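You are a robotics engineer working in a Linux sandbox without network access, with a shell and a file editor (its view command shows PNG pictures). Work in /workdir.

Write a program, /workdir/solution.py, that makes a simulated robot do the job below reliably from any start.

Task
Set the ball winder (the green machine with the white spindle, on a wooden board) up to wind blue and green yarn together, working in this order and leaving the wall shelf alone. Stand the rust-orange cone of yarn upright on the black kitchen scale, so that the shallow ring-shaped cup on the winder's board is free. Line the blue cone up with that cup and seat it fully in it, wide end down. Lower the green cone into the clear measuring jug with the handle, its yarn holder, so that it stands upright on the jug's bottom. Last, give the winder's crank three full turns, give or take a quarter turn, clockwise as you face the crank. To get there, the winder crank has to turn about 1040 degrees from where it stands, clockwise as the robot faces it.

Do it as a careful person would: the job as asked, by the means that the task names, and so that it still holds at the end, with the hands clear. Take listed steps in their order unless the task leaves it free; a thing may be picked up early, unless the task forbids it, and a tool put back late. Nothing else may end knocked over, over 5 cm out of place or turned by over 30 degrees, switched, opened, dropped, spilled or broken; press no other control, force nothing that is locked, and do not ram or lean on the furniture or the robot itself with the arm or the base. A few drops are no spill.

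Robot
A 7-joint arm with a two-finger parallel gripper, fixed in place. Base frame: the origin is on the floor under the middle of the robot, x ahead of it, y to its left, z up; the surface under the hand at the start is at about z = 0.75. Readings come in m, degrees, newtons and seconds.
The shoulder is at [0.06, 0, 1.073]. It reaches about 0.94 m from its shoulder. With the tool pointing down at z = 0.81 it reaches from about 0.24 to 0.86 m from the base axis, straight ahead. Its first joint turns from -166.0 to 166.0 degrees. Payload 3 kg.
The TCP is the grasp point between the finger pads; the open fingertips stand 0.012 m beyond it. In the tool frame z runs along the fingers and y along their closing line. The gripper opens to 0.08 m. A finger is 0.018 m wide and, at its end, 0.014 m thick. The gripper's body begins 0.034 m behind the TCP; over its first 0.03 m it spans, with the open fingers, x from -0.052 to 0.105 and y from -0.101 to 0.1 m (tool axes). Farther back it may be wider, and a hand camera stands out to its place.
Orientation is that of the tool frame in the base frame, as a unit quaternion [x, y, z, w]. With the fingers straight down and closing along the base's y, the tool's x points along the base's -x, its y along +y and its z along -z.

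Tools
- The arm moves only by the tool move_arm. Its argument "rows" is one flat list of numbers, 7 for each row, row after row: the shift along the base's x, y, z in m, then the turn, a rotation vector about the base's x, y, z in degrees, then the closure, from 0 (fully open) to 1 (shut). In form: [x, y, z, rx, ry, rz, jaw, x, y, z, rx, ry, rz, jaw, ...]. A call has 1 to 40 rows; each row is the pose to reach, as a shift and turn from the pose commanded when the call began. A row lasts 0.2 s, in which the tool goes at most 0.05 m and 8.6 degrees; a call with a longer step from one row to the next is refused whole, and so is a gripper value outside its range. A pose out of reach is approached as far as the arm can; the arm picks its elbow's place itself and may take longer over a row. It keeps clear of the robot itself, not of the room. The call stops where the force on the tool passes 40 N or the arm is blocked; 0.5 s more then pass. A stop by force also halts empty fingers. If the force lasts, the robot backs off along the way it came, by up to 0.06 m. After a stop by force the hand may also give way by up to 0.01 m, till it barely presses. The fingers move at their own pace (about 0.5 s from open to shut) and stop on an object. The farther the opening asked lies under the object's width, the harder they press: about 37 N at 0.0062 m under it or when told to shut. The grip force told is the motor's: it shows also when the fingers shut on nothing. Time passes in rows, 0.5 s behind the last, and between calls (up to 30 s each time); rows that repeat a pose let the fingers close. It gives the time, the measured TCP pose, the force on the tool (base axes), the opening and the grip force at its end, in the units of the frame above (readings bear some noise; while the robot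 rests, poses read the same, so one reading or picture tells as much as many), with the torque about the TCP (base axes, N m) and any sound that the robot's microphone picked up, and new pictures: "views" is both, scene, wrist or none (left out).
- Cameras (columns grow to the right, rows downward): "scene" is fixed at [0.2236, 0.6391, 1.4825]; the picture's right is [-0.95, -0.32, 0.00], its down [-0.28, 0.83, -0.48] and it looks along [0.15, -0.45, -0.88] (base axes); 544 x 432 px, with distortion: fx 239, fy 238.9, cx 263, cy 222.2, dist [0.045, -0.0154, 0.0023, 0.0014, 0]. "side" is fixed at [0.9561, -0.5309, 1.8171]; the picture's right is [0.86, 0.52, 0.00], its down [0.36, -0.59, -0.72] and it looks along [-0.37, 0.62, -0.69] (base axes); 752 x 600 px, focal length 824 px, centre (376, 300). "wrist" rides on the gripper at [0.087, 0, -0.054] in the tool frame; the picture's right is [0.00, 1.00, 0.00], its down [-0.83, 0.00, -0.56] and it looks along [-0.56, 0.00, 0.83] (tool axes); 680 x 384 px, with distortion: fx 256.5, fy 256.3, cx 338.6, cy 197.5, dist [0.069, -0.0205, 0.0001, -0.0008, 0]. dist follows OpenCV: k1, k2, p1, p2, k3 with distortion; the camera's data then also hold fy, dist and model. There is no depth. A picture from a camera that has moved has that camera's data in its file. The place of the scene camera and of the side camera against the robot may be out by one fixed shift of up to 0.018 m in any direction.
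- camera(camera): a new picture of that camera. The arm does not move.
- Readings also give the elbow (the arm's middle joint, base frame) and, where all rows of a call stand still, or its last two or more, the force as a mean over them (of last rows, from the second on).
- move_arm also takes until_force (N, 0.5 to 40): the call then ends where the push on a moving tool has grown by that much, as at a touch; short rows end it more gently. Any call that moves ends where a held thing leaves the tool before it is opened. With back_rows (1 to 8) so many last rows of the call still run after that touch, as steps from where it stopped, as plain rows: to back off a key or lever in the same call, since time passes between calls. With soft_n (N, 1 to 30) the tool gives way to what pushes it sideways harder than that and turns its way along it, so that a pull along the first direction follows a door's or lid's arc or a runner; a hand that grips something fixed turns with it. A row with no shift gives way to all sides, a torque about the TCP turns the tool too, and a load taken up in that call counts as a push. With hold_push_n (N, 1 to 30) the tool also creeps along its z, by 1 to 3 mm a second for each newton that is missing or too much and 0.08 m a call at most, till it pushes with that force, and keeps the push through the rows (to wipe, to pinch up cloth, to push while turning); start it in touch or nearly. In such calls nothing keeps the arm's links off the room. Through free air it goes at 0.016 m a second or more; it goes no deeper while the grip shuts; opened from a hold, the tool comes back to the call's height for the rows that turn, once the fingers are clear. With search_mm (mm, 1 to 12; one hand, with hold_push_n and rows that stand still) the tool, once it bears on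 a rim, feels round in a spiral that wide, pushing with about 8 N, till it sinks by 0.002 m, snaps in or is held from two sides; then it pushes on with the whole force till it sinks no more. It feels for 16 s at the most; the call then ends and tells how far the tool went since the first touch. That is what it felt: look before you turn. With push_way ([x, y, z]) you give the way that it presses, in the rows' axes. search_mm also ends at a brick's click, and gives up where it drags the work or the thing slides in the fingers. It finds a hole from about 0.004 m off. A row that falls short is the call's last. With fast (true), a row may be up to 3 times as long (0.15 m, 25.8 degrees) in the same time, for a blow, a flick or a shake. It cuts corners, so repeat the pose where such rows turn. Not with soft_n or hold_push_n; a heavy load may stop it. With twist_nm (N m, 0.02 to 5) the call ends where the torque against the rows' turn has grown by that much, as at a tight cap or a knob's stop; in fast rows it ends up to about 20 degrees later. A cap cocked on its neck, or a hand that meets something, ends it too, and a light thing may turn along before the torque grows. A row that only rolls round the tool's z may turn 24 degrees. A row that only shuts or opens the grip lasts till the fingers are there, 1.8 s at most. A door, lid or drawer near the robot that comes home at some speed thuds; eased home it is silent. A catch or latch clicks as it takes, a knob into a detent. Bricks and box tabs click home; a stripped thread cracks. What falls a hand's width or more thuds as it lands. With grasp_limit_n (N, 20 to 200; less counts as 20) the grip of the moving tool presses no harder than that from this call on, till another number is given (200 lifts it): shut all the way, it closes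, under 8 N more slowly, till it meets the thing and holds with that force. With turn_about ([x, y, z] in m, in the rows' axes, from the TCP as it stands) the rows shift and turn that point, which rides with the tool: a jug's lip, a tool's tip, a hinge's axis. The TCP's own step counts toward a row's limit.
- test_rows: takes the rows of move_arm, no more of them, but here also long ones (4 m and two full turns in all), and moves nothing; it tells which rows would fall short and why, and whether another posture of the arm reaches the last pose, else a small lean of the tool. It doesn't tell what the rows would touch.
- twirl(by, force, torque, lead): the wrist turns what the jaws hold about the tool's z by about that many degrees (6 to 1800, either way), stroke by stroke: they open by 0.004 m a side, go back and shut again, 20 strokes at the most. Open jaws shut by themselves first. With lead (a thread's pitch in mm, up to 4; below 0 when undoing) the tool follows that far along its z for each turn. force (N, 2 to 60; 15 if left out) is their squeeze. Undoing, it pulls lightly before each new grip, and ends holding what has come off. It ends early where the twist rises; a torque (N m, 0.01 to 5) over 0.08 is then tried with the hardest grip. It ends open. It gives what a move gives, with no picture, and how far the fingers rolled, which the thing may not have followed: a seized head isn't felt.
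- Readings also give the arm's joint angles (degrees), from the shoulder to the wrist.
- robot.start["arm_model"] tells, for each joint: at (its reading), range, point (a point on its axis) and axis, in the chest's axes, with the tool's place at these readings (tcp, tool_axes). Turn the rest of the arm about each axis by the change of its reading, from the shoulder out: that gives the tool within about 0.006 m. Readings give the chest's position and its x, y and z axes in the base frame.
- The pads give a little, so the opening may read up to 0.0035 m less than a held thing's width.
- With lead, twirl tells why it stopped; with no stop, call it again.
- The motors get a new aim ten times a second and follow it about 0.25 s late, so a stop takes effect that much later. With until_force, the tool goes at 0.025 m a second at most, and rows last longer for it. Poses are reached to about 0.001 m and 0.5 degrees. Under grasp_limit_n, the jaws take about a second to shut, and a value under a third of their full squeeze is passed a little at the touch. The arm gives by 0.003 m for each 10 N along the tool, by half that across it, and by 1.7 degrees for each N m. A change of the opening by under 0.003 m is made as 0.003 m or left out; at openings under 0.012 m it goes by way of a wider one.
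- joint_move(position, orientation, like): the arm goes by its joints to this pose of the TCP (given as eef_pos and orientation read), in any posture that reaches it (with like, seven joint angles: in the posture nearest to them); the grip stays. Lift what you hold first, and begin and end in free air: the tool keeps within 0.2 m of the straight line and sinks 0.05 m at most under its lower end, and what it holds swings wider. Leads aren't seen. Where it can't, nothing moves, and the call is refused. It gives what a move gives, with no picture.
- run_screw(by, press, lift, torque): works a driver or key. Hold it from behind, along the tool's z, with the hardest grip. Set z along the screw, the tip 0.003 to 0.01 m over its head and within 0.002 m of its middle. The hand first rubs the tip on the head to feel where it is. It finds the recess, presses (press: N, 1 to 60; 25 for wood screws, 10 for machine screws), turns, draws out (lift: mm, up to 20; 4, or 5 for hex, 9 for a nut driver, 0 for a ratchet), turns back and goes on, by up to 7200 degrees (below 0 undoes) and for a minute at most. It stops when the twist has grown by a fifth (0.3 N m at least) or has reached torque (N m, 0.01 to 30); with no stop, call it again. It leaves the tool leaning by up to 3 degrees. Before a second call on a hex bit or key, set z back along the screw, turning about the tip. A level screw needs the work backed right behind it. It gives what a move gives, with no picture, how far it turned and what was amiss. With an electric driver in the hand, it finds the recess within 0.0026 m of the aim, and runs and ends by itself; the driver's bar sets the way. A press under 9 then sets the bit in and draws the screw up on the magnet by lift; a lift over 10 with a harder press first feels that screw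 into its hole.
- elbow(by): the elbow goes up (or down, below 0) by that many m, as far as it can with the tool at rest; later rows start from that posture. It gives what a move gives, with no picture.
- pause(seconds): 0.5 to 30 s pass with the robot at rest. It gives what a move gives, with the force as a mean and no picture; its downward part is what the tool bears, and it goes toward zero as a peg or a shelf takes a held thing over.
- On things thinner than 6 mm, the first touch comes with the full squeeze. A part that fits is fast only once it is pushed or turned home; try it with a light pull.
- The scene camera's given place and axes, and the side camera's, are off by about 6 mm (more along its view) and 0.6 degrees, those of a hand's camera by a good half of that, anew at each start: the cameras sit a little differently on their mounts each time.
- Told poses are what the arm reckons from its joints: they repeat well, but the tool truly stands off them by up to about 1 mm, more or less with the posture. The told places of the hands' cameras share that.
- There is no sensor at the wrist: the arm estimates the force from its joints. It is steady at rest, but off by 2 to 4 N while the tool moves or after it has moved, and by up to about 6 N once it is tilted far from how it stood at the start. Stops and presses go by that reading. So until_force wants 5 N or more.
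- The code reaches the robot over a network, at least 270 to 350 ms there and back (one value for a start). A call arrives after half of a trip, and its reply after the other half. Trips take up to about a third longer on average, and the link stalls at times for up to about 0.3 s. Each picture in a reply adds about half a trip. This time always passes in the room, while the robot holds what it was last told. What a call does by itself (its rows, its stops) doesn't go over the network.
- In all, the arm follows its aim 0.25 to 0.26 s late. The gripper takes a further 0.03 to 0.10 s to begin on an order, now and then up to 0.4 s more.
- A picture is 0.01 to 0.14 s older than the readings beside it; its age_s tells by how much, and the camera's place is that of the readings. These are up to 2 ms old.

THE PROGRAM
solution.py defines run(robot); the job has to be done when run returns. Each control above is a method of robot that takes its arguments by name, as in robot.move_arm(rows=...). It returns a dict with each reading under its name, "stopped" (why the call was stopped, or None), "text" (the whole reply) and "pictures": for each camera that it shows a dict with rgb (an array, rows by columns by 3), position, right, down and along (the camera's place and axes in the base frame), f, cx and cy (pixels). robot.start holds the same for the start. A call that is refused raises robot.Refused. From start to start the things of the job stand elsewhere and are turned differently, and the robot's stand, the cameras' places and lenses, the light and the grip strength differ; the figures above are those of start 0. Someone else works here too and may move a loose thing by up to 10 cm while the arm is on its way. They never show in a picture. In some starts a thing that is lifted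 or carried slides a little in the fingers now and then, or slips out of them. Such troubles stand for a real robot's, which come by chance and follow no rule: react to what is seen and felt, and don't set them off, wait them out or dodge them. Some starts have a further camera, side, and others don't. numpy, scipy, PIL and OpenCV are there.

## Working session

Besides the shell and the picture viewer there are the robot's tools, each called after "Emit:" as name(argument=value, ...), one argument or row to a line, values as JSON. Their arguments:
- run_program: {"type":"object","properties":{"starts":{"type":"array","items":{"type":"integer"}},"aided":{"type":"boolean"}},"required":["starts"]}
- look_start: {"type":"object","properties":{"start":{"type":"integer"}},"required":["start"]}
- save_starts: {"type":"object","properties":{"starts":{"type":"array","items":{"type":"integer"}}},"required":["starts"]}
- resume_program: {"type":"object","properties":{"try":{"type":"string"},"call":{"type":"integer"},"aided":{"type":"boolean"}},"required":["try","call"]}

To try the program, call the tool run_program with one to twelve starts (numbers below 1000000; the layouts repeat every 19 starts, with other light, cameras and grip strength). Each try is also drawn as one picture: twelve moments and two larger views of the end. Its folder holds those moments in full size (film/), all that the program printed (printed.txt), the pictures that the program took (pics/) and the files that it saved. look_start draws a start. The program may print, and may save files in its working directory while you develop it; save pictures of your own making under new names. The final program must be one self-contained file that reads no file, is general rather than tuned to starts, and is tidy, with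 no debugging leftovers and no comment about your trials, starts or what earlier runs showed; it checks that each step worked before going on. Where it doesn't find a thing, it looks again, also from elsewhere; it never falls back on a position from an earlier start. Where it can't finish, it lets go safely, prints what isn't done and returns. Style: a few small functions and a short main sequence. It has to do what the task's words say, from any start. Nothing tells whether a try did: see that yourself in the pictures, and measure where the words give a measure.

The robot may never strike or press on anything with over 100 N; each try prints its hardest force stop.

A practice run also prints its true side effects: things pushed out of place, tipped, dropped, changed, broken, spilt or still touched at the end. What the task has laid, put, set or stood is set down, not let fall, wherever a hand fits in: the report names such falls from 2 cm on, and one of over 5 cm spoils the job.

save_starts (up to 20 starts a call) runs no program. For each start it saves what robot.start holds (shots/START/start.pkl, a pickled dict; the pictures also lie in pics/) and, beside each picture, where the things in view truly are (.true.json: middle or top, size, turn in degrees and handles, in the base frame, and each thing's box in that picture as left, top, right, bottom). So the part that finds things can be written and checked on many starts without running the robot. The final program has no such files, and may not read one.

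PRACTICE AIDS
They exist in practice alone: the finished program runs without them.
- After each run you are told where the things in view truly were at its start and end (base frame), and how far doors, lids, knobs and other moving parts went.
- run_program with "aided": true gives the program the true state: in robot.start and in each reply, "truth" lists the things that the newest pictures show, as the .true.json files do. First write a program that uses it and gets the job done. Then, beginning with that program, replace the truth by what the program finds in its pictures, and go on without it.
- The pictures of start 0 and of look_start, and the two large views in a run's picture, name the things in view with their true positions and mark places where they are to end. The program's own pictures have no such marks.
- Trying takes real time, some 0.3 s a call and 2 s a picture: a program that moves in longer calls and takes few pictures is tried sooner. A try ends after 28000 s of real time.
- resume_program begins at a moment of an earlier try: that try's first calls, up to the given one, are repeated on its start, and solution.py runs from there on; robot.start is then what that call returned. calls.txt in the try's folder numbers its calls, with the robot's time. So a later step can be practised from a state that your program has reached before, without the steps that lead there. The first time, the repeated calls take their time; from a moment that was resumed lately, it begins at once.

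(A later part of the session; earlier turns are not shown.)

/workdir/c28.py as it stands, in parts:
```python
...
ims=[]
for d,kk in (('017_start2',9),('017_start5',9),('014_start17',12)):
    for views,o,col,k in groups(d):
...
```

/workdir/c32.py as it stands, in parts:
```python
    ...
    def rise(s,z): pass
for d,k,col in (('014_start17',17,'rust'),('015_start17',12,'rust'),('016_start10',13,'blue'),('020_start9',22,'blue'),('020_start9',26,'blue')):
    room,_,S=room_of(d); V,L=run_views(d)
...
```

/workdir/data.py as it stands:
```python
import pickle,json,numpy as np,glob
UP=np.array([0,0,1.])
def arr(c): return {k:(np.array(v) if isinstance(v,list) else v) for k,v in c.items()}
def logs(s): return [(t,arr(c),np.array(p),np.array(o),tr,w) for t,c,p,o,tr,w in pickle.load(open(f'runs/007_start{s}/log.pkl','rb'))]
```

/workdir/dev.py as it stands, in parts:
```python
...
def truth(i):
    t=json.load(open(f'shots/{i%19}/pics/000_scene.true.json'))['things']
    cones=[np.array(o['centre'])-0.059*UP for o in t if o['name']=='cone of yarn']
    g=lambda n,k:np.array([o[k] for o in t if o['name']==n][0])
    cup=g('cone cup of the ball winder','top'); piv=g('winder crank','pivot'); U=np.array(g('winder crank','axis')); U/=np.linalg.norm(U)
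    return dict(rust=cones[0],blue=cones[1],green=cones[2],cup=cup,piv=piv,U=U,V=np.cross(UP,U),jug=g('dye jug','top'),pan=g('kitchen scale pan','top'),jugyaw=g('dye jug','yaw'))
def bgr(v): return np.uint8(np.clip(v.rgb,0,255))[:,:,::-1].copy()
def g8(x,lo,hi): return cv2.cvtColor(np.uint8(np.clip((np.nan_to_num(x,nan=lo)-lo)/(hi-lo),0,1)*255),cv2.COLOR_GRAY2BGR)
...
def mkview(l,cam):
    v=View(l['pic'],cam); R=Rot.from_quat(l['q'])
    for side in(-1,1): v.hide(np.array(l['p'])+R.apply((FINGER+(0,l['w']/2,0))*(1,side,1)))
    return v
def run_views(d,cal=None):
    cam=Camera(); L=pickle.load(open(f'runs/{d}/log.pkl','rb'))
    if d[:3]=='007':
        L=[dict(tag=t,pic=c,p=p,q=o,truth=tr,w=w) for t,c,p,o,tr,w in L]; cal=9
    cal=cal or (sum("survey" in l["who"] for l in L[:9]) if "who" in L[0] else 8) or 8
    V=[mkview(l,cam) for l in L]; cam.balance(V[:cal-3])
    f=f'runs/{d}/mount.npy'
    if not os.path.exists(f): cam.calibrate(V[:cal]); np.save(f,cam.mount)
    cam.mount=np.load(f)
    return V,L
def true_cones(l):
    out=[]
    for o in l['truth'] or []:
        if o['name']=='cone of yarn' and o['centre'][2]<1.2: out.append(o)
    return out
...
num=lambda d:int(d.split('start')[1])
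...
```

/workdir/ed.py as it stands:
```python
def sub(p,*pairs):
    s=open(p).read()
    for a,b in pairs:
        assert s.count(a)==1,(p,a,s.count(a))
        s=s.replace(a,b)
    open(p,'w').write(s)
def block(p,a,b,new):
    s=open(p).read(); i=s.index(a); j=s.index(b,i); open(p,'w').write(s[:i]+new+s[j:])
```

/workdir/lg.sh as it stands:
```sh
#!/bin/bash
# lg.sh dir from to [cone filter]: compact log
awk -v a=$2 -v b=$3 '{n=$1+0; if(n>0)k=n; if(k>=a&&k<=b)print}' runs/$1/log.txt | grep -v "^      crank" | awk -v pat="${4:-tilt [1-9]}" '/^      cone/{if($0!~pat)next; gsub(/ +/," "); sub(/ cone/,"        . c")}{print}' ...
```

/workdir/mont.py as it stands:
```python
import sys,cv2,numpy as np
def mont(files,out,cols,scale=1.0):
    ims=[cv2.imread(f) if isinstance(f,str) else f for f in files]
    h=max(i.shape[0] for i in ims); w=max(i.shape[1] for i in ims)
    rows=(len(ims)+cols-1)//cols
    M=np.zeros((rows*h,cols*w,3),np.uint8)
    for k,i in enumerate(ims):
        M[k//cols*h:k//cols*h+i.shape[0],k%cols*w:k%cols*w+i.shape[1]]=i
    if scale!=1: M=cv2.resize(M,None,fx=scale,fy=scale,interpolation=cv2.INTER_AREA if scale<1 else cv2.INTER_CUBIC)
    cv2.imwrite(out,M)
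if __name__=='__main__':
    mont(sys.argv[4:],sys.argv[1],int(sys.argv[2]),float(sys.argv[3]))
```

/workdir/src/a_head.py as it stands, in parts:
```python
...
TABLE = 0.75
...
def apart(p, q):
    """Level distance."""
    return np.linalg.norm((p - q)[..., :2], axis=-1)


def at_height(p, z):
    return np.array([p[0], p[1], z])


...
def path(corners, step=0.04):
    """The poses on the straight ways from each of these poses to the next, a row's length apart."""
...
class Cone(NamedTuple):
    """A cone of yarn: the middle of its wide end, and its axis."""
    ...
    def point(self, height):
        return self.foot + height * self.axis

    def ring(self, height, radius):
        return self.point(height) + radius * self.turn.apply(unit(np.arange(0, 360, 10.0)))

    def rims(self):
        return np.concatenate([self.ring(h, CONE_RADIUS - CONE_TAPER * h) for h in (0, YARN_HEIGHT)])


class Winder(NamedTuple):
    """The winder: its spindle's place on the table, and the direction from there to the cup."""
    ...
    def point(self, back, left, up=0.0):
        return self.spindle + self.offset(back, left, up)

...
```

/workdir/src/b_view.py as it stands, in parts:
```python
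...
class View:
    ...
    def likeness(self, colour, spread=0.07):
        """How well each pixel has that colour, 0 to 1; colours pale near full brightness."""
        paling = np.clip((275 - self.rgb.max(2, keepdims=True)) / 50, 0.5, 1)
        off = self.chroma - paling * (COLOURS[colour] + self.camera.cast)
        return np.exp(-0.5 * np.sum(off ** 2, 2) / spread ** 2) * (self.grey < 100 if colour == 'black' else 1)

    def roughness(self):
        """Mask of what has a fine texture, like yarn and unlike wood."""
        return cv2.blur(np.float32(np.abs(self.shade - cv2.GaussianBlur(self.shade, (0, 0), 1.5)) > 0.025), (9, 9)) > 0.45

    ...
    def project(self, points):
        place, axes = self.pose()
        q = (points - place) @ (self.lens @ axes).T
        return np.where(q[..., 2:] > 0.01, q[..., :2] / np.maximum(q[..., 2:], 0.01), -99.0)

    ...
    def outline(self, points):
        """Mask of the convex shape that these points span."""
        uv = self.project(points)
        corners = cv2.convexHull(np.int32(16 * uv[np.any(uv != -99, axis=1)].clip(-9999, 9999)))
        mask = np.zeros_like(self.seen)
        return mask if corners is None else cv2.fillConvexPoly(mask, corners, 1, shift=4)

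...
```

Emit:
run_program(
  starts=[17,9,10,14],
  aided=true,
)

```text
start 17: the program ran to its end; ended at 1480 s after 649 calls; force stops 0; side effects: none; picture: runs/021_start17/film.png
truly, at the start (base frame, m): cone of yarn middle [0.717, 0.605, 0.825], turned -45.0 degrees; kitchen scale pan top [0.196, 0.875, 0.768], turned -45.0 degrees; cone of yarn middle [0.218, 0.39, 0.809], turned 8.0 degrees; cone cup of the ball winder top [0.717, 0.605, 0.766], turned -45.0 degrees; cone of yarn middle [0.292, 0.518, 0.809], turned -88.0 degrees; dye jug top [0.089, 0.539, 0.754], turned 34.0 degrees; winder crank middle [0.548, 0.408, 0.83], turned to 40.0 degrees (shut 0.0, open 360.0); measuring jug middle [0.101, 0.547, 0.822], turned 34.0 degrees
truly, at the end (base frame, m): cone of yarn middle [0.717, 0.606, 0.825], turned -136.0 degrees; kitchen scale pan top [0.196, 0.875, 0.768], turned -45.0 degrees; cone of yarn middle [0.218, 0.39, 0.809], turned 8.0 degrees; cone cup of the ball winder top [0.717, 0.605, 0.766], turned -45.0 degrees; cone of yarn middle [0.292, 0.518, 0.809], turned -88.0 degrees; dye jug top [0.089, 0.539, 0.754], turned 34.0 degrees; winder crank middle [0.548, 0.408, 0.83], turned to 40.0 degrees (shut 0.0, open 360.0); winder spindle middle [0.611, 0.499, 0.838], turned to 200.0 degrees (shut 0.0, open 360.0); weaving comb middle [0.53, 0.615, 0.755], turned -45.0 degrees; rubber stamp middle [0.503, 0.728, 0.789], turned -43.0 degrees; pen pot middle [0.671, 0.743, 0.799], turned -45.0 degrees; water beaker middle [0.594, 0.792, 0.797], turned -45.0 degrees; stirring stick middle [0.578, 0.645, 1.235], turned -45.0 degrees; counter key middle [0.437, 0.482, 0.807], slid to -0.0 (shut 0.0, open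 0.005); row counter middle [0.424, 0.495, 0.775], turned -45.0 degrees; number wheel middle [0.418, 0.495, 0.777], turned to -0.0 degrees (shut 0.0, open 360.0)
truly, parts that move: winder crank turns from 0 (shut) to 360 (open) degrees: 40 at the start, 40 to 40 on the way, 40 at the end; counter key slides from 0 (shut) to 5 (open) mm: -0 at the start, -0 to -0 on the way, -0 at the end; kitchen scale tare button slides from 0 (shut) to 2 (open) mm: -0 at the start, -0 to -0 on the way, -0 at the end; number wheel turns from 0 (shut) to 360 (open) degrees: -0 at the start, -0 to -0 on the way, -0 at the end; winder spindle turns from 0 (shut) to 360 (open) degrees: 200 at the start, 200 to 200 on the way, 200 at the end; yellow weft row slides from 0 (shut) to 90 (open) mm: 60 at the start, 60 to 60 on the way, 60 at the end; carder feed roller turns from 0 (shut) to 360 (open) degrees: 0 at the start, 0 to 0 on the way, 0 at the end
loop done
calls 649 pics 229 clock 1479.8 cpu 141

start 9: the program ran to its end; ended at 2136 s after 997 calls; force stops 0; side effects: scale was pushed out of place; weaving comb was pushed out of place; picture: runs/021_start9/film.png
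truly, at the start (base frame, m): cone of yarn middle [0.859, 0.393, 0.825], turned -45.0 degrees; kitchen scale pan top [0.338, 0.663, 0.768], turned -45.0 degrees; cone of yarn middle [0.544, -0.054, 0.809], turned 127.0 degrees; cone cup of the ball winder top [0.859, 0.393, 0.766], turned -45.0 degrees; cone of yarn middle [0.461, 0.113, 0.809], turned -83.0 degrees; dye jug top [0.314, 0.28, 0.754], turned 169.0 degrees; winder crank middle [0.689, 0.196, 0.83], turned to 40.0 degrees (shut 0.0, open 360.0); kitchen scale tare button middle [0.303, 0.551, 0.769], slid to -0.0 (shut 0.0, open 0.002); measuring jug middle [0.299, 0.283, 0.822], turned 169.0 degrees; kitchen scale middle [0.325, 0.651, 0.759], turned -45.0 degrees; index card middle [0.421, 0.449, 0.75], turned -45.0 degrees; sponge middle [0.021, 0.502, 0.766]; ink pad middle [0.516, 0.559, 0.758], turned -45.0 degrees; wire drum brush middle [-0.032, 0.682, 0.761], turned -45.0 degrees; cone of yarn middle [0.543, 0.727, 1.289], turned -45.0 degrees
truly, at the end (base frame, m): cone of yarn middle [0.86, 0.393, 0.825], turned 99.0 degrees; kitchen scale pan top [0.295, 0.723, 0.768], turned -33.0 degrees; cone of yarn middle [0.544, -0.054, 0.809], turned 127.0 degrees; cone cup of the ball winder top [0.859, 0.393, 0.766], turned -45.0 degrees; cone of yarn middle [0.461, 0.113, 0.809], turned -83.0 degrees; dye jug top [0.314, 0.28, 0.754], turned 169.0 degrees; winder crank middle [0.689, 0.196, 0.83], turned to 40.0 degrees (shut 0.0, open 360.0); stirring stick middle [0.719, 0.433, 1.235], turned -45.0 degrees; winder spindle middle [0.753, 0.287, 0.838], turned to 200.0 degrees (shut 0.0, open 360.0); pen pot middle [0.813, 0.531, 0.799], turned -45.0 degrees; wooden button box middle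 [0.771, 0.531, 1.25], turned -45.0 degrees; water beaker middle [0.735, 0.58, 0.797], turned -45.0 degrees; rubber stamp middle [0.637, 0.544, 0.789], turned -51.0 degrees; button box lid middle [0.77, 0.53, 1.273], turned to -0.0 degrees (shut 0.0, open 100.0); weaving comb middle [0.588, 0.476, 0.755], turned -87.0 degrees; tape measure middle [0.877, 0.382, 1.263], turned -45.0 degrees
truly, parts that move: winder crank turns from 0 (shut) to 360 (open) degrees: 40 at the start, 40 to 40 on the way, 40 at the end; kitchen scale tare button slides from 0 (shut) to 2 (open) mm: -0 at the start, -0 to -0 on the way, -0 at the end; counter key slides from 0 (shut) to 5 (open) mm: -0 at the start, -0 to -0 on the way, -0 at the end; mister trigger turns from 0 (shut) to 20 (open) degrees: -0 at the start, -0 to -0 on the way, -0 at the end; number wheel turns from 0 (shut) to 360 (open) degrees: -0 at the start, -0 to -0 on the way, -0 at the end; winder spindle turns from 0 (shut) to 360 (open) degrees: 200 at the start, 200 to 200 on the way, 200 at the end; carder feed roller turns from 0 (shut) to 360 (open) degrees: 0 at the start, 0 to 0 on the way, 0 at the end; yellow weft row slides from 0 (shut) to 90 (open) mm: 60 at the start, 60 to 60 on the way, 60 at the end
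loop done
calls 997 pics 321 clock 2135.6 cpu 219

start 10: the program ran to its end; ended at 1891 s after 847 calls; force stops 0; side effects: none; picture: runs/021_start10/film.png
truly, at the start (base frame, m): cone of yarn middle [0.885, -0.28, 0.825], turned -90.0 degrees; kitchen scale pan top [0.708, 0.28, 0.768], turned -90.0 degrees; cone of yarn middle [0.347, -0.055, 0.809], turned 167.0 degrees; cone cup of the ball winder top [0.885, -0.28, 0.766], turned -90.0 degrees; cone of yarn middle [0.376, 0.044, 0.809], turned 91.0 degrees; dye jug top [0.358, 0.262, 0.754], turned -99.0 degrees; winder crank middle [0.626, -0.299, 0.83], turned to 40.0 degrees (shut 0.0, open 360.0); measuring jug middle [0.356, 0.248, 0.822], turned -99.0 degrees; kitchen scale tare button middle [0.604, 0.225, 0.769], slid to -0.0 (shut 0.0, open 0.002); index card middle [0.615, 0.07, 0.75], turned -90.0 degrees; counter key middle [0.6, -0.168, 0.807], slid to -0.0 (shut 0.0, open 0.005); kitchen scale middle [0.69, 0.28, 0.759], turned -90.0 degrees; number wheel middle [0.596, -0.146, 0.777], turned to -0.0 degrees (shut 0.0, open 360.0); ink pad middle [0.76, 0.08, 0.758], turned -90.0 degrees; row counter middle [0.6, -0.15, 0.775], turned -90.0 degrees; sponge middle [0.37, 0.39, 0.766]
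truly, at the end (base frame, m): cone of yarn middle [0.884, -0.28, 0.825], turned 1.0 degrees; kitchen scale pan top [0.708, 0.28, 0.768], turned -90.0 degrees; cone of yarn middle [0.347, -0.055, 0.809], turned 167.0 degrees; cone cup of the ball winder top [0.885, -0.28, 0.766], turned -90.0 degrees; cone of yarn middle [0.376, 0.044, 0.809], turned 91.0 degrees; dye jug top [0.358, 0.262, 0.754], turned -99.0 degrees; winder crank middle [0.626, -0.299, 0.83], turned to 40.0 degrees (shut 0.0, open 360.0); winder spindle middle [0.735, -0.28, 0.838], turned to 200.0 degrees (shut 0.0, open 360.0); pen pot middle [0.95, -0.15, 0.799], turned -90.0 degrees; weaving comb middle [0.76, -0.14, 0.755], turned -90.0 degrees; rubber stamp middle [0.82, -0.04, 0.789], turned -90.0 degrees; water beaker middle [0.93, -0.06, 0.797], turned -90.0 degrees; stirring stick middle [0.815, -0.153, 1.235], turned -90.0 degrees; counter key middle [0.6, -0.168, 0.807], slid to -0.0 (shut 0.0, open 0.005); wooden button box middle [0.92, -0.12, 1.25], turned -90.0 degrees; row counter middle [0.6, -0.15, 0.775], turned -90.0 degrees
truly, parts that move: winder crank turns from 0 (shut) to 360 (open) degrees: 40 at the start, 40 to 40 on the way, 40 at the end; kitchen scale tare button slides from 0 (shut) to 2 (open) mm: -0 at the start, -0 to -0 on the way, -0 at the end; counter key slides from 0 (shut) to 5 (open) mm: -0 at the start, -0 to -0 on the way, -0 at the end; number wheel turns from 0 (shut) to 360 (open) degrees: -0 at the start, -0 to -0 on the way, -0 at the end; winder spindle turns from 0 (shut) to 360 (open) degrees: 200 at the start, 200 to 200 on the way, 200 at the end; button box lid turns from 0 (shut) to 100 (open) degrees: -0 at the start, -0 to -0 on the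 way, -0 at the end; carder feed roller turns from 0 (shut) to 360 (open) degrees: 0 at the start, 0 to 0 on the way, 0 at the end; yellow weft row slides from 0 (shut) to 90 (open) mm: 60 at the start, 60 to 60 on the way, 60 at the end
loop done
calls 847 pics 238 clock 1890.1 cpu 149

start 14: the program ran to its end; ended at 1866 s after 867 calls; force stops 1, the hardest at 40 N; side effects: rust cone tipped; weaving comb was pushed out of place; cone of yarn was let fall 4 cm into its place; picture: runs/021_start14/film.png
truly, at the start (base frame, m): cone of yarn middle [0.357, -0.824, 0.825], turned -135.0 degrees; kitchen scale pan top [0.628, -0.303, 0.768], turned -135.0 degrees; cone of yarn middle [0.063, -0.48, 0.809], turned 119.0 degrees; cone cup of the ball winder top [0.357, -0.824, 0.766], turned -135.0 degrees; cone of yarn middle [0.214, -0.266, 0.809], turned -164.0 degrees; dye jug top [0.362, -0.083, 0.754], turned -137.0 degrees; winder crank middle [0.161, -0.654, 0.83], turned to 40.0 degrees (shut 0.0, open 360.0); stirring stick middle [0.398, -0.684, 1.235], turned -135.0 degrees; index card middle [0.414, -0.385, 0.75], turned -135.0 degrees; glass storage jar middle [0.601, -0.601, 1.312], turned -135.0 degrees; counter key middle [0.235, -0.543, 0.807], slid to -0.0 (shut 0.0, open 0.005); measuring jug middle [0.351, -0.093, 0.822], turned -137.0 degrees; cone of yarn middle [0.692, -0.508, 1.289], turned -135.0 degrees; kitchen scale tare button middle [0.515, -0.268, 0.769], slid to -0.0 (shut 0.0, open 0.002); number wheel middle [0.248, -0.525, 0.777], turned to -0.0 degrees (shut 0.0, open 360.0); row counter middle [0.247, -0.53, 0.775], turned -135.0 degrees
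truly, at the end (base frame, m): cone of yarn middle [0.356, -0.817, 0.799], turned 177.0 degrees; kitchen scale pan top [0.628, -0.303, 0.768], turned -135.0 degrees; cone of yarn middle [0.063, -0.48, 0.809], turned 119.0 degrees; cone cup of the ball winder top [0.357, -0.824, 0.766], turned -135.0 degrees; cone of yarn middle [0.214, -0.266, 0.809], turned -164.0 degrees; dye jug top [0.362, -0.083, 0.754], turned -137.0 degrees; winder crank middle [0.161, -0.654, 0.83], turned to 40.0 degrees (shut 0.0, open 360.0); winder spindle middle [0.251, -0.718, 0.838], turned to 200.0 degrees (shut 0.0, open 360.0); counter key middle [0.227, -0.533, 0.807], slid to -0.0 (shut 0.0, open 0.005); weaving comb middle [0.273, -0.598, 0.755], turned -124.0 degrees; number wheel middle [0.237, -0.513, 0.777], turned to 0.0 degrees (shut 0.0, open 360.0); row counter middle [0.238, -0.519, 0.775], turned -129.0 degrees; stirring stick middle [0.398, -0.684, 1.235], turned -135.0 degrees; tape measure middle [0.346, -0.841, 1.263], turned -135.0 degrees; rubber stamp middle [0.481, -0.608, 0.789], turned -135.0 degrees; wooden button box middle [0.495, -0.735, 1.25], turned -135.0 degrees
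truly, parts that move: winder crank turns from 0 (shut) to 360 (open) degrees: 40 at the start, 40 to 40 on the way, 40 at the end; counter key slides from 0 (shut) to 5 (open) mm: -0 at the start, -0 to -0 on the way, -0 at the end; kitchen scale tare button slides from 0 (shut) to 2 (open) mm: -0 at the start, -0 to -0 on the way, -0 at the end; number wheel turns from 0 (shut) to 360 (open) degrees: -0 at the start, -0 to 0.4 on the way, 0 at the end; winder spindle turns from 0 (shut) to 360 (open) degrees: 200 at the start, 200 to 200 on the way, 200 at the end; button box lid turns from 0 (shut) to 100 (open) degrees: -0 at the start, -0 to -0 on the way, -0 at the end; carder feed roller turns from 0 (shut) to 360 (open) degrees: 0 at the start, 0 to 0 on the way, 0 at the end; yellow weft row slides from 0 (shut) to 90 (open) mm: 60 at the start, 60 to 60 on the way, 60 at the end
FAILED at move 17 the rust cone is not to be seen
calls 867 pics 249 clock 1865.2 cpu 171
```

```bash
cd /workdir; python3 rl.py 021
```

```text
== 021_start10 loop done | calls 847 pics 238 clock 1890.1 cpu 149
   1 [0.012, 0.028] 66:slid2 ->T0@(21,0)
   7 [0.045, 0.055] 262:slid3 ->T0@(21,-0)
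   11 [0.045, 0.055] 390:slid3 ->T0@(21,-0)
   15 [0.045, 0.055] 521:LOST carry/del r7/31@(-3,42) ->T0@(-2,49)
   19 [0.045, 0.055] 667:LOST carry/del r11/31@(-3,38) ->T0@(-5,40)  MOVED index card [0.615 0.0
   23 [0.045, 0.055] 814:LOST carry/del r7/31@(-3,43) ->T20@(-2,44)
== 021_start14 FAILED at move 17 the rust cone is not to be seen | calls 867 pics 249 clock 1865.2 cpu 171
   0 [0.012, 0.028] 37:LOST carry/del r5/29@(16,9) ->T9@(21,1)
   3 [0.045, 0.055] 178:slid2 ->T0@(21,0)
   4 [0.012, 0.028] 211:slid9 ->T59@(6,55) 218:put_aside/mo the force on the aside@(-18,37) ->T0@(-23,34)  MOVED number wheel [ 0.248   MOVED counter key [ 0.235 -  MOVED row counter [ 0.247 -  MOVED weaving comb [ 0.368 
   9 [0.012, 0.028] 396:LOST carry/del r9/29@(-14,41) ->T18@(-7,44) 415:LOST carry/del r9/23@(-8,25) ->T0@(-14,34)
   10 [0.045, 0.055] 473:slid3 ->T5@(3,56)
   15 [0.045, 0.055] 634:slid2 ->T4@(21,-0)
   17 [0.012, 0.028] 698:LOST carry/del r28/29@(21,0) ->T101@(21,0)  MOVED weaving comb [ 0.29 -  MOVED counter key [ 0.225 -  MOVED row counter [ 0.237 -  MOVED number wheel [ 0.237  768:travel/move_ the arm was bloc 787:travel/move_ the arm was bloc
== 021_start17 loop done | calls 649 pics 229 clock 1479.8 cpu 141
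   7 [0.045, 0.055] 212:LOST carry/del r5/31@(3,45) ->T0@(3,56)
   21 [0.012, 0.028] 586:slid2 ->T11@(21,0)
   22 [0.045, 0.055]  MOVED ink pad [0.374 0.771 
== 021_start9 loop done | calls 997 pics 321 clock 2135.6 cpu 219
   0 [0.012, 0.028] 35:slid2 ->T1@(3,56)
   2 [0.045, 0.055] 88:LOST carry/del r14/33@(5,17) ->T20@(8,11)  MOVED weaving comb [0.672 0 107:travel/move_  the arm was blo 120:travel/move_ the arm was bloc 133:travel/move_  the arm was blo 147:travel/move_ the arm was bloc 161:pick/move_co the force on the 175:travel/move_ the arm was bloc 188:travel/move_  the arm was blo 189:rise/move_co the arm was bloc 190:travel/move_ the arm was bloc 205:pick/move_co the force on the 219:travel/move_  the arm was blo 221:travel/move_ the arm was bloc 236:pick/move_co the force on the 248:pick/move_co the force on the 251:LOST carry/del r5/20@(5,17) ->T14@(8,11) 265:slid2 ->T13@(3,56)
   3 [0.045, 0.055] 291:LOST carry/del r4/32@(1,52) ->T0@(1,59) 309:LOST carry/del r7/33@(-2,43) ->T0@(-0,49)
   4 [0.012, 0.028] 352:slid5 ->T50@(6,55) aside@(-21,53) ->T96@(-22,53) 378:lypick w52 aside@(-19,49) ->T0@(-19,51)
   5 [0.012, 0.028]  MOVED weaving comb [0.66 0.
   9 [0.012, 0.028] 531:slid3 ->T0@(21,0)
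   10 [0.045, 0.055] 558:LOST carry/del r5/33@(17,6) ->T0@(20,0)
   15 [0.045, 0.055] 704:LOST carry/del r4/33@(3,51) ->T0@(3,56)
   16 [0.012, 0.028] 747:LOST carry/del r32/32@(3,56) ->T0@(8,49)  MOVED kitchen scale pan [0.  MOVED kitchen scale tare bu  MOVED kitchen scale [0.325   MOVED ink pad [0.516 0.559   MOVED rubber stamp [0.643 0  MOVED weaving comb [0.649 0
   17 [0.012, 0.028] 796:slid3 ->T1@(21,0)
   19 [0.045, 0.055] 854:slid3 ->T0@(21,0)
   22 [0.045, 0.055] 940:LOST carry/del r5/35@(18,5) ->T0@(20,-1)
```

```bash
cd /workdir; ./lg.sh 021_start9 88 122 | cut -c1-230; grep -E "^(107|120|188|189|190) " runs/021_start9/log.txt | cut -c1-260; grep -E "^(76[6-8]|78[6-7]) " runs/021_start14/log.txt | cut -c1-260;
```

```text
88 33 carry/deliver [0.628,0.398,0.9] r0.69 tw138 ti-33 w 0.0 STOP14 LOST . m 22.71 . m 22.71
89 3 rise [0.628,0.398,0.94] r0.69 tw138 ti-33 w 0.0  
90 4 grip/ld [0.628,0.398,0.94] r0.69 tw138 ti-33 w 0.08   . m 26.9
91 8 trav/ld [0.551,0.345,1.04] r0.60 tw138 ti-33 w 0.08  
92 joint 0 swing/trav [0.265,0.564,1.04] r0.60 tw132 ti-34 w 0.08  
93 6 trav/ld [0.297,0.647,1.01] r0.69 tw133 ti-34 w 0.08  
94 PIC 30 ld . c [0.691 0.383 0.818] tilt 20 y-74.0 rel [ 394. -264. -192.] . pan 0.85 . m 26.16
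95 11 move_to/ld [0.587,0.405,1.01] r0.66 tw132 ti-34 w 0.08  
96 PIC 31 ld . c [0.691 0.383 0.818] tilt 20 y-74.0 rel [ 104. -22. -192.]
      MOVED weaving comb [0.672 0.403 0.755] -> [0.662 0.414 0.755] . m 24.89
97 4 move_to/ld [0.478,0.45,1.01] r0.61 tw132 ti-34 w 0.08  
98 PIC 32 ld . c [0.691 0.383 0.818] tilt 20 y-74.0 rel [ 213. -67. -192.] . stand 0.8 0.74 . stand 0.75 0.72 . m 27.62
99 6 move_to/ld [0.662,0.376,1.01] r0.71 tw133 ti-34 w 0.08  
100 PIC 33 ld . c [0.691 0.383 0.818] tilt 20 y-74.0 rel [ 29. 8. -192.] . m 25.92
101 4 move_to/ld [0.555,0.43,1.011] r0.66 tw132 ti-34 w 0.08  
102 PIC 34 ld . c [0.691 0.383 0.818] tilt 20 y-74.0 rel [ 136. -47. -193.] . stand 0.72 0.54 . stand 0.64 0.58 . m 25.92
103 6 move_to/ld [0.663,0.262,1.01] r0.66 tw133 ti-34 w 0.08  
104 PIC 35 ld . c [0.691 0.383 0.818] tilt 20 y-74.0 rel [ 28. 121. -192.] . stand 0.63 0.57 . stand 0.54 0.62 . fallen 0.91 . m 13.58
105 5 trav/pick [0.61,0.239,1.04] r0.60 tw133 ti-34 w 0.08  
106 joint 0 swing/trav [0.55,0.346,1.04] r0.60 tw50 ti17 w 0.08  
107 11 trav/pick [0.69,0.443,0.938] r0.77 tw51 ti17 w 0.08 STOP10 arm was blocked; the commanded pose is now the measured o  . m 54.62
108 10 trav/ld [0.551,0.345,1.04] r0.60 tw51 ti17 w 0.08  
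109 joint 0 swing/trav [0.26,0.566,1.04] r0.60 tw86 ti-34 w 0.08  
110 7 trav/ld [0.3,0.679,1.01] r0.72 tw87 ti-34 w 0.08  
111 PIC 36 ld . c [0.691 0.383 0.818] tilt 20 y-74.0 rel [ 391. -296. -192.] . pan 0.86 . m 27.32
112 13 move_to/ld [0.648,0.382,1.01] r0.70 tw133 ti-34 w 0.08  
113 PIC 37 ld . c [0.691 0.383 0.818] tilt 20 y-74.0 rel [ 43. 1. -192.] . m 25.71
114 4 move_to/ld [0.541,0.435,1.01] r0.65 tw132 ti-34 w 0.08  
115 PIC 38 ld . c [0.691 0.383 0.818] tilt 20 y-74.0 rel [ 150. -52. -192.] . stand 0.42 0.49 . stand 0.71 0.54 . m 25.71
116 6 move_to/ld [0.651,0.268,1.01] r0.65 tw132 ti-34 w 0.08  
117 PIC 39 ld . c [0.691 0.383 0.818] tilt 20 y-74.0 rel [ 40. 115. -192.] . stand 0.41 0.39 . stand 0.62 0.62 . fallen 0.99 . m 6.06
118 5 trav/pick [0.606,0.248,1.039] r0.60 tw133 ti-34 w 0.08  
119 joint 0 swing/trav [0.559,0.333,1.04] r0.60 tw50 ti11 w 0.08  
120 11 trav/pick [0.682,0.415,0.938] r0.75 tw50 ti11 w 0.08 STOP9 arm was blocked; the commanded pose is now the measured on  . m 54.62
121 9 trav/ld [0.559,0.333,1.039] r0.60 tw50 ti11 w 0.08  
122 joint 0 swing/trav [0.26,0.566,1.04] r0.60 tw87 ti-34 w 0.08  
107 t220 move_ 11 travel/move_to/pick [0.69, 0.443, 0.938] r0.77 tw51 ti17 w 0.08 F [0.6, -1.9, 0.9] q [33, 43, 0, 77, 18, 51, -63] stopped in row 10: the arm was blocked; the commanded pose is now the measured o 
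120 t247 move_ 11 travel/move_to/pick [0.682, 0.415, 0.938] r0.75 tw50 ti11 w 0.08 F [1.0, -1.4, -0.1] q [32, 40, 0, 81, 10, 53, -58] stopped in row 9: the arm was blocked; the commanded pose is now the measured on 
188 t392 move_ 11 travel/move_to/pick [0.693, 0.447, 0.932] r0.78 tw39 ti14 w 0.08 F [2.5, 1.1, 2.6] q [34, 44, 0, 77, 13, 49, -49] stopped in row 10: the arm was blocked; the commanded pose is now the measured o 
189 t393 move_ 2 rise/move_cone [0.693, 0.446, 0.932] r0.77 tw39 ti14 w 0.08 F [2.6, 0.9, 1.8] q [33, 44, 0, 77, 13, 49, -49] stopped in row 2: the arm was blocked; the commanded pose is now the measured on 
190 t395 move_ 10 travel/move_to/look_down [0.687, 0.442, 0.934] r0.77 tw39 ti14 w 0.08 F [1.7, -0.2, 0.6] q [33, 42, 0, 79, 13, 49, -48] stopped in row 3: the arm was blocked; the commanded pose is now the measured on 
766 t1662 move_ 8 travel/move_to/pick [0.175, -0.589, 1.04] r0.60 tw180 ti-34 w 0.0799 F [0.7, -2.1, 0.2] q [-77, 1, -2, 136, 0, 9, -180]  
767 t1664 joint 0 swing/travel/move_to [0.288, -0.556, 1.04] r0.60 tw188 ti-9 w 0.0799 F [-1.3, 0.2, -0.2] q [-66, 6, 2, 119, -24, 47, -171]  
768 t1667 move_ 12 travel/move_to/pick [0.339, -0.681, 0.939] r0.74 tw188 ti-9 w 0.0799 F [-0.6, -1.1, -1.2] q [-66, 36, 1, 89, -24, 46, -171] stopped in row 9: the arm was blocked; the commanded pose is now the measured on 
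786 t1708 joint 0 swing/travel/move_to [0.288, -0.555, 1.04] r0.60 tw188 ti-11 w 0.0799 F [1.0, -1.5, -1.1] q [-67, 5, 2, 120, -25, 44, -170]  
787 t1710 move_ 12 travel/move_to/pick [0.348, -0.703, 0.936] r0.76 tw188 ti-11 w 0.0799 F [-0.5, -0.4, 1.0] q [-66, 40, 2, 84, -25, 46, -172] stopped in row 9: the arm was blocked; the commanded pose is now the measured on 
```

```bash
cd /workdir; cat > c33.py <<'E'
from dev import *
import dev
dev.DEBUG=lambda *a:None
ims=[]
for d,k in (('021_start9',34),('021_start9',35),('021_start14',-30),('014_start17',13),('017_start2',10)):
    V,L=run_views(d)
    if k<0:
        k=[i for i,l in enumerate(L) if any(o['tilt']==101 for o in true_cones(l)) and l['who'][0]=='look_down'][3]; print(k)
    v=V[k]; S=truth(num(d)); o=min(true_cones(L[k]),key=lambda o:apart(np.array(o['centre']),S['cup']))
    x,y=np.int32(v.project(np.array(o['centre']))).clip((90,90),(590,294)); cut=lambda im:cv2.resize(im[y-90:y+90,x-90:x+90],None,fx=1.3,fy=1.3)
    ch=v.chroma-v.camera.cast
    ims+=[cut(bgr(v)),cut(g8(ch[...,0],-.5,-.2)),cut(g8(ch[...,1],-.5,-.15)),cut(g8(ch[...,1]-ch[...,0],-.15,.15)),cut(g8(np.clip(6*v.likeness('rust')*v.roughness()-1,-1,1),-1,1))]
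mont(ims,'v/a.png',5)
E
python3 c33.py
```

```text
Still running in the background as job /tmp/bash_jobs.1000/eb7a638a508c (pid 5299).
```

View /workdir/v/a.png

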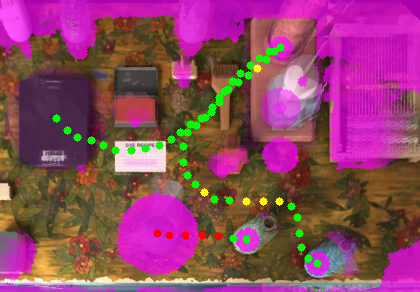

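```bash
cd /workdir; free -g | head -2; python3 - <<'E'
from ed import *
sub('dev.py',("    V=[mkview(l,cam) for l in L]; cam.balance","    V=Lazy(L,cam); cam.balance"),
("def run_views(","""class Lazy:
    def __init__(s,L,cam): s.L,s.cam=L,cam
    def __len__(s): return len(s.L)
    def __getitem__(s,k): return [mkview(l,s.cam) for l in s.L[k]] if isinstance(k,slice) else mkview(s.L[k],s.cam)
def run_views("""))
E
time python3 c33.py
```

```text
               total        used        free      shared  buff/cache   available
Mem:               3           0           3           0           0           3
200
real	0m4.661s
user	0m6.610s
sys	0m0.691s
```

View /workdir/v/a.png

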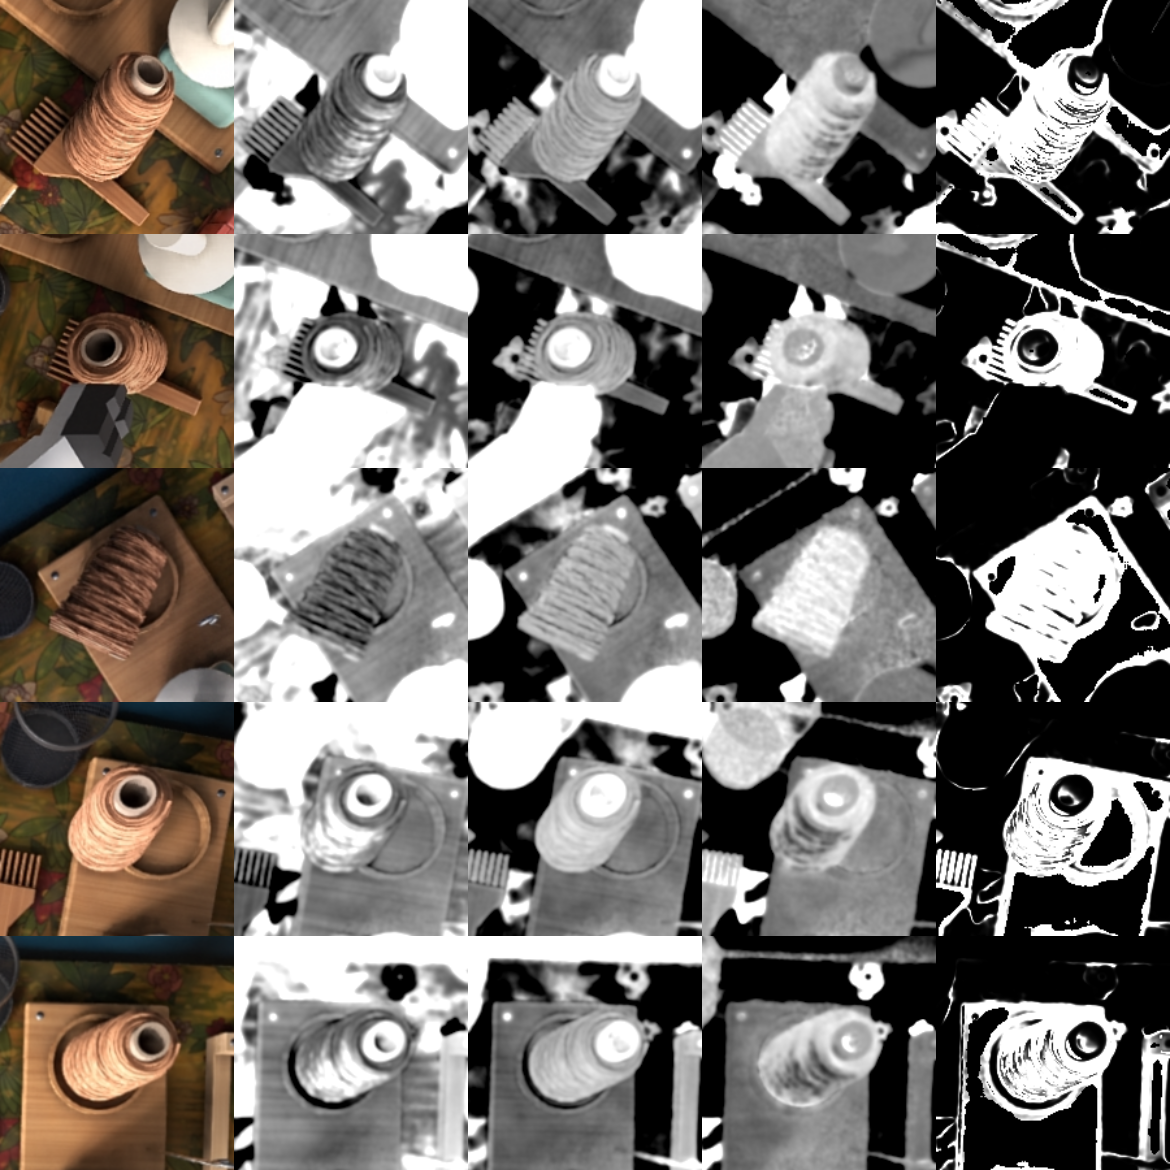

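```bash
cd /workdir; cat > c34.py <<'E'
from dev import *
import dev
dev.DEBUG=lambda *a:None
R={}
for d in sorted(os.path.basename(p) for p in glob.glob('runs/01[2-7]_*')+glob.glob('runs/020_*')):
    if num(d) in R: continue
    V,L=run_views(d); S=truth(num(d)); w=Winder(at_height(S['piv']+.061*S['U'],TABLE),S['U'])
    ks=[k for k,l in enumerate(L) if l['who'][0]=='look_down'][1:3]; Y=[];W=[]
    for v in V[ks[0]:ks[1]+1]:
        c=Cone(S['cup']); o=v.outline(c.rims()); m=cv2.erode(o,np.ones((5,5)))&(1-v.outline(np.r_[c.ring(.118,.016),c.ring(.1,.016)]))&v.seen
        b=v.outline(np.array([w.point(a,b,.016) for a in(.085,.21) for b in(-.04,.055)]))&(1-cv2.dilate(o,np.ones((7,7))))&v.seen
        f=np.dstack([v.chroma-v.camera.cast,v.rgb.max(2)]); Y.append(f[m>0]); W.append(f[b>0])
    Y,W=np.concatenate(Y),np.concatenate(W); R[num(d)]=Y,W
    s=lambda a:np.percentile(a[:,1]-.4*a[:,0],[10,50,90]).round(2)
    print(num(d),'yarn',np.median(Y,0).round(2),s(Y),'wood',np.median(W,0).round(2),s(W))
Y=np.concatenate([r[0] for r in R.values()]); W=np.concatenate([r[1] for r in R.values()])
for a in (0,.2,.4,.6,.8,1):
    print(a,min((round(np.mean(Y[:,1]-a*Y[:,0]<t)+np.mean(W[:,1]-a*W[:,0]>t),3),round(t,3)) for t in np.arange(-.4,.2,.005)))
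E
python3 c34.py
```

```text
10 yarn [ -0.35  -0.26 199.01] [-0.13 -0.12 -0.11] wood [ -0.34  -0.34 144.19] [-0.23 -0.21 -0.18]
1 yarn [ -0.32  -0.25 234.55] [-0.17 -0.14 -0.11] wood [ -0.34  -0.35 174.2 ] [-0.23 -0.21 -0.18]
14 yarn [ -0.35  -0.24 191.36] [-0.12 -0.11 -0.1 ] wood [ -0.33  -0.33 145.65] [-0.22 -0.19 -0.16]
0 yarn [ -0.35  -0.27 207.13] [-0.15 -0.14 -0.12] wood [ -0.34  -0.36 153.99] [-0.25 -0.22 -0.19]
11 yarn [ -0.37  -0.27 185.78] [-0.15 -0.13 -0.12] wood [ -0.35  -0.36 139.66] [-0.25 -0.22 -0.19]
17 yarn [ -0.35  -0.24 202.35] [-0.11 -0.1  -0.09] wood [ -0.35  -0.33 137.46] [-0.21 -0.19 -0.17]
2 yarn [ -0.33  -0.25 227.89] [-0.14 -0.13 -0.11] wood [ -0.35  -0.35 159.5 ] [-0.23 -0.21 -0.18]
3 yarn [ -0.36  -0.27 210.91] [-0.14 -0.13 -0.12] wood [ -0.35  -0.35 157.39] [-0.25 -0.22 -0.19]
4 yarn [ -0.33  -0.24 192.45] [-0.12 -0.11 -0.09] wood [ -0.33  -0.32 138.73] [-0.22 -0.19 -0.16]
5 yarn [ -0.34  -0.24 190.33] [-0.12 -0.11 -0.1 ] wood [ -0.34  -0.33 140.99] [-0.22 -0.2  -0.16]
6 yarn [ -0.33  -0.25 222.91] [-0.14 -0.12 -0.1 ] wood [ -0.34  -0.33 150.07] [-0.22 -0.2  -0.17]
7 yarn [ -0.34  -0.25 222.88] [-0.15 -0.12 -0.1 ] wood [ -0.34  -0.33 159.51] [-0.22 -0.2  -0.17]
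12 yarn [ -0.31  -0.25 191.45] [-0.14 -0.12 -0.11] wood [ -0.34  -0.35 150.25] [-0.25 -0.22 -0.18]
13 yarn [ -0.36  -0.27 196.97] [-0.15 -0.14 -0.12] wood [ -0.36  -0.36 151.62] [-0.25 -0.22 -0.19]
8 yarn [ -0.33  -0.24 208.46] [-0.12 -0.11 -0.1 ] wood [ -0.34  -0.33 137.15] [-0.23 -0.2  -0.17]
9 yarn [ -0.37  -0.27 179.73] [-0.14 -0.13 -0.11] wood [ -0.35  -0.35 138.61] [-0.24 -0.21 -0.18]
0 (0.153, -0.3)
0.2 (0.1, -0.23)
0.4 (0.079, -0.16)
0.6 (0.143, -0.1)
0.8 (0.27, -0.035)
1 (0.377, 0.035)
```

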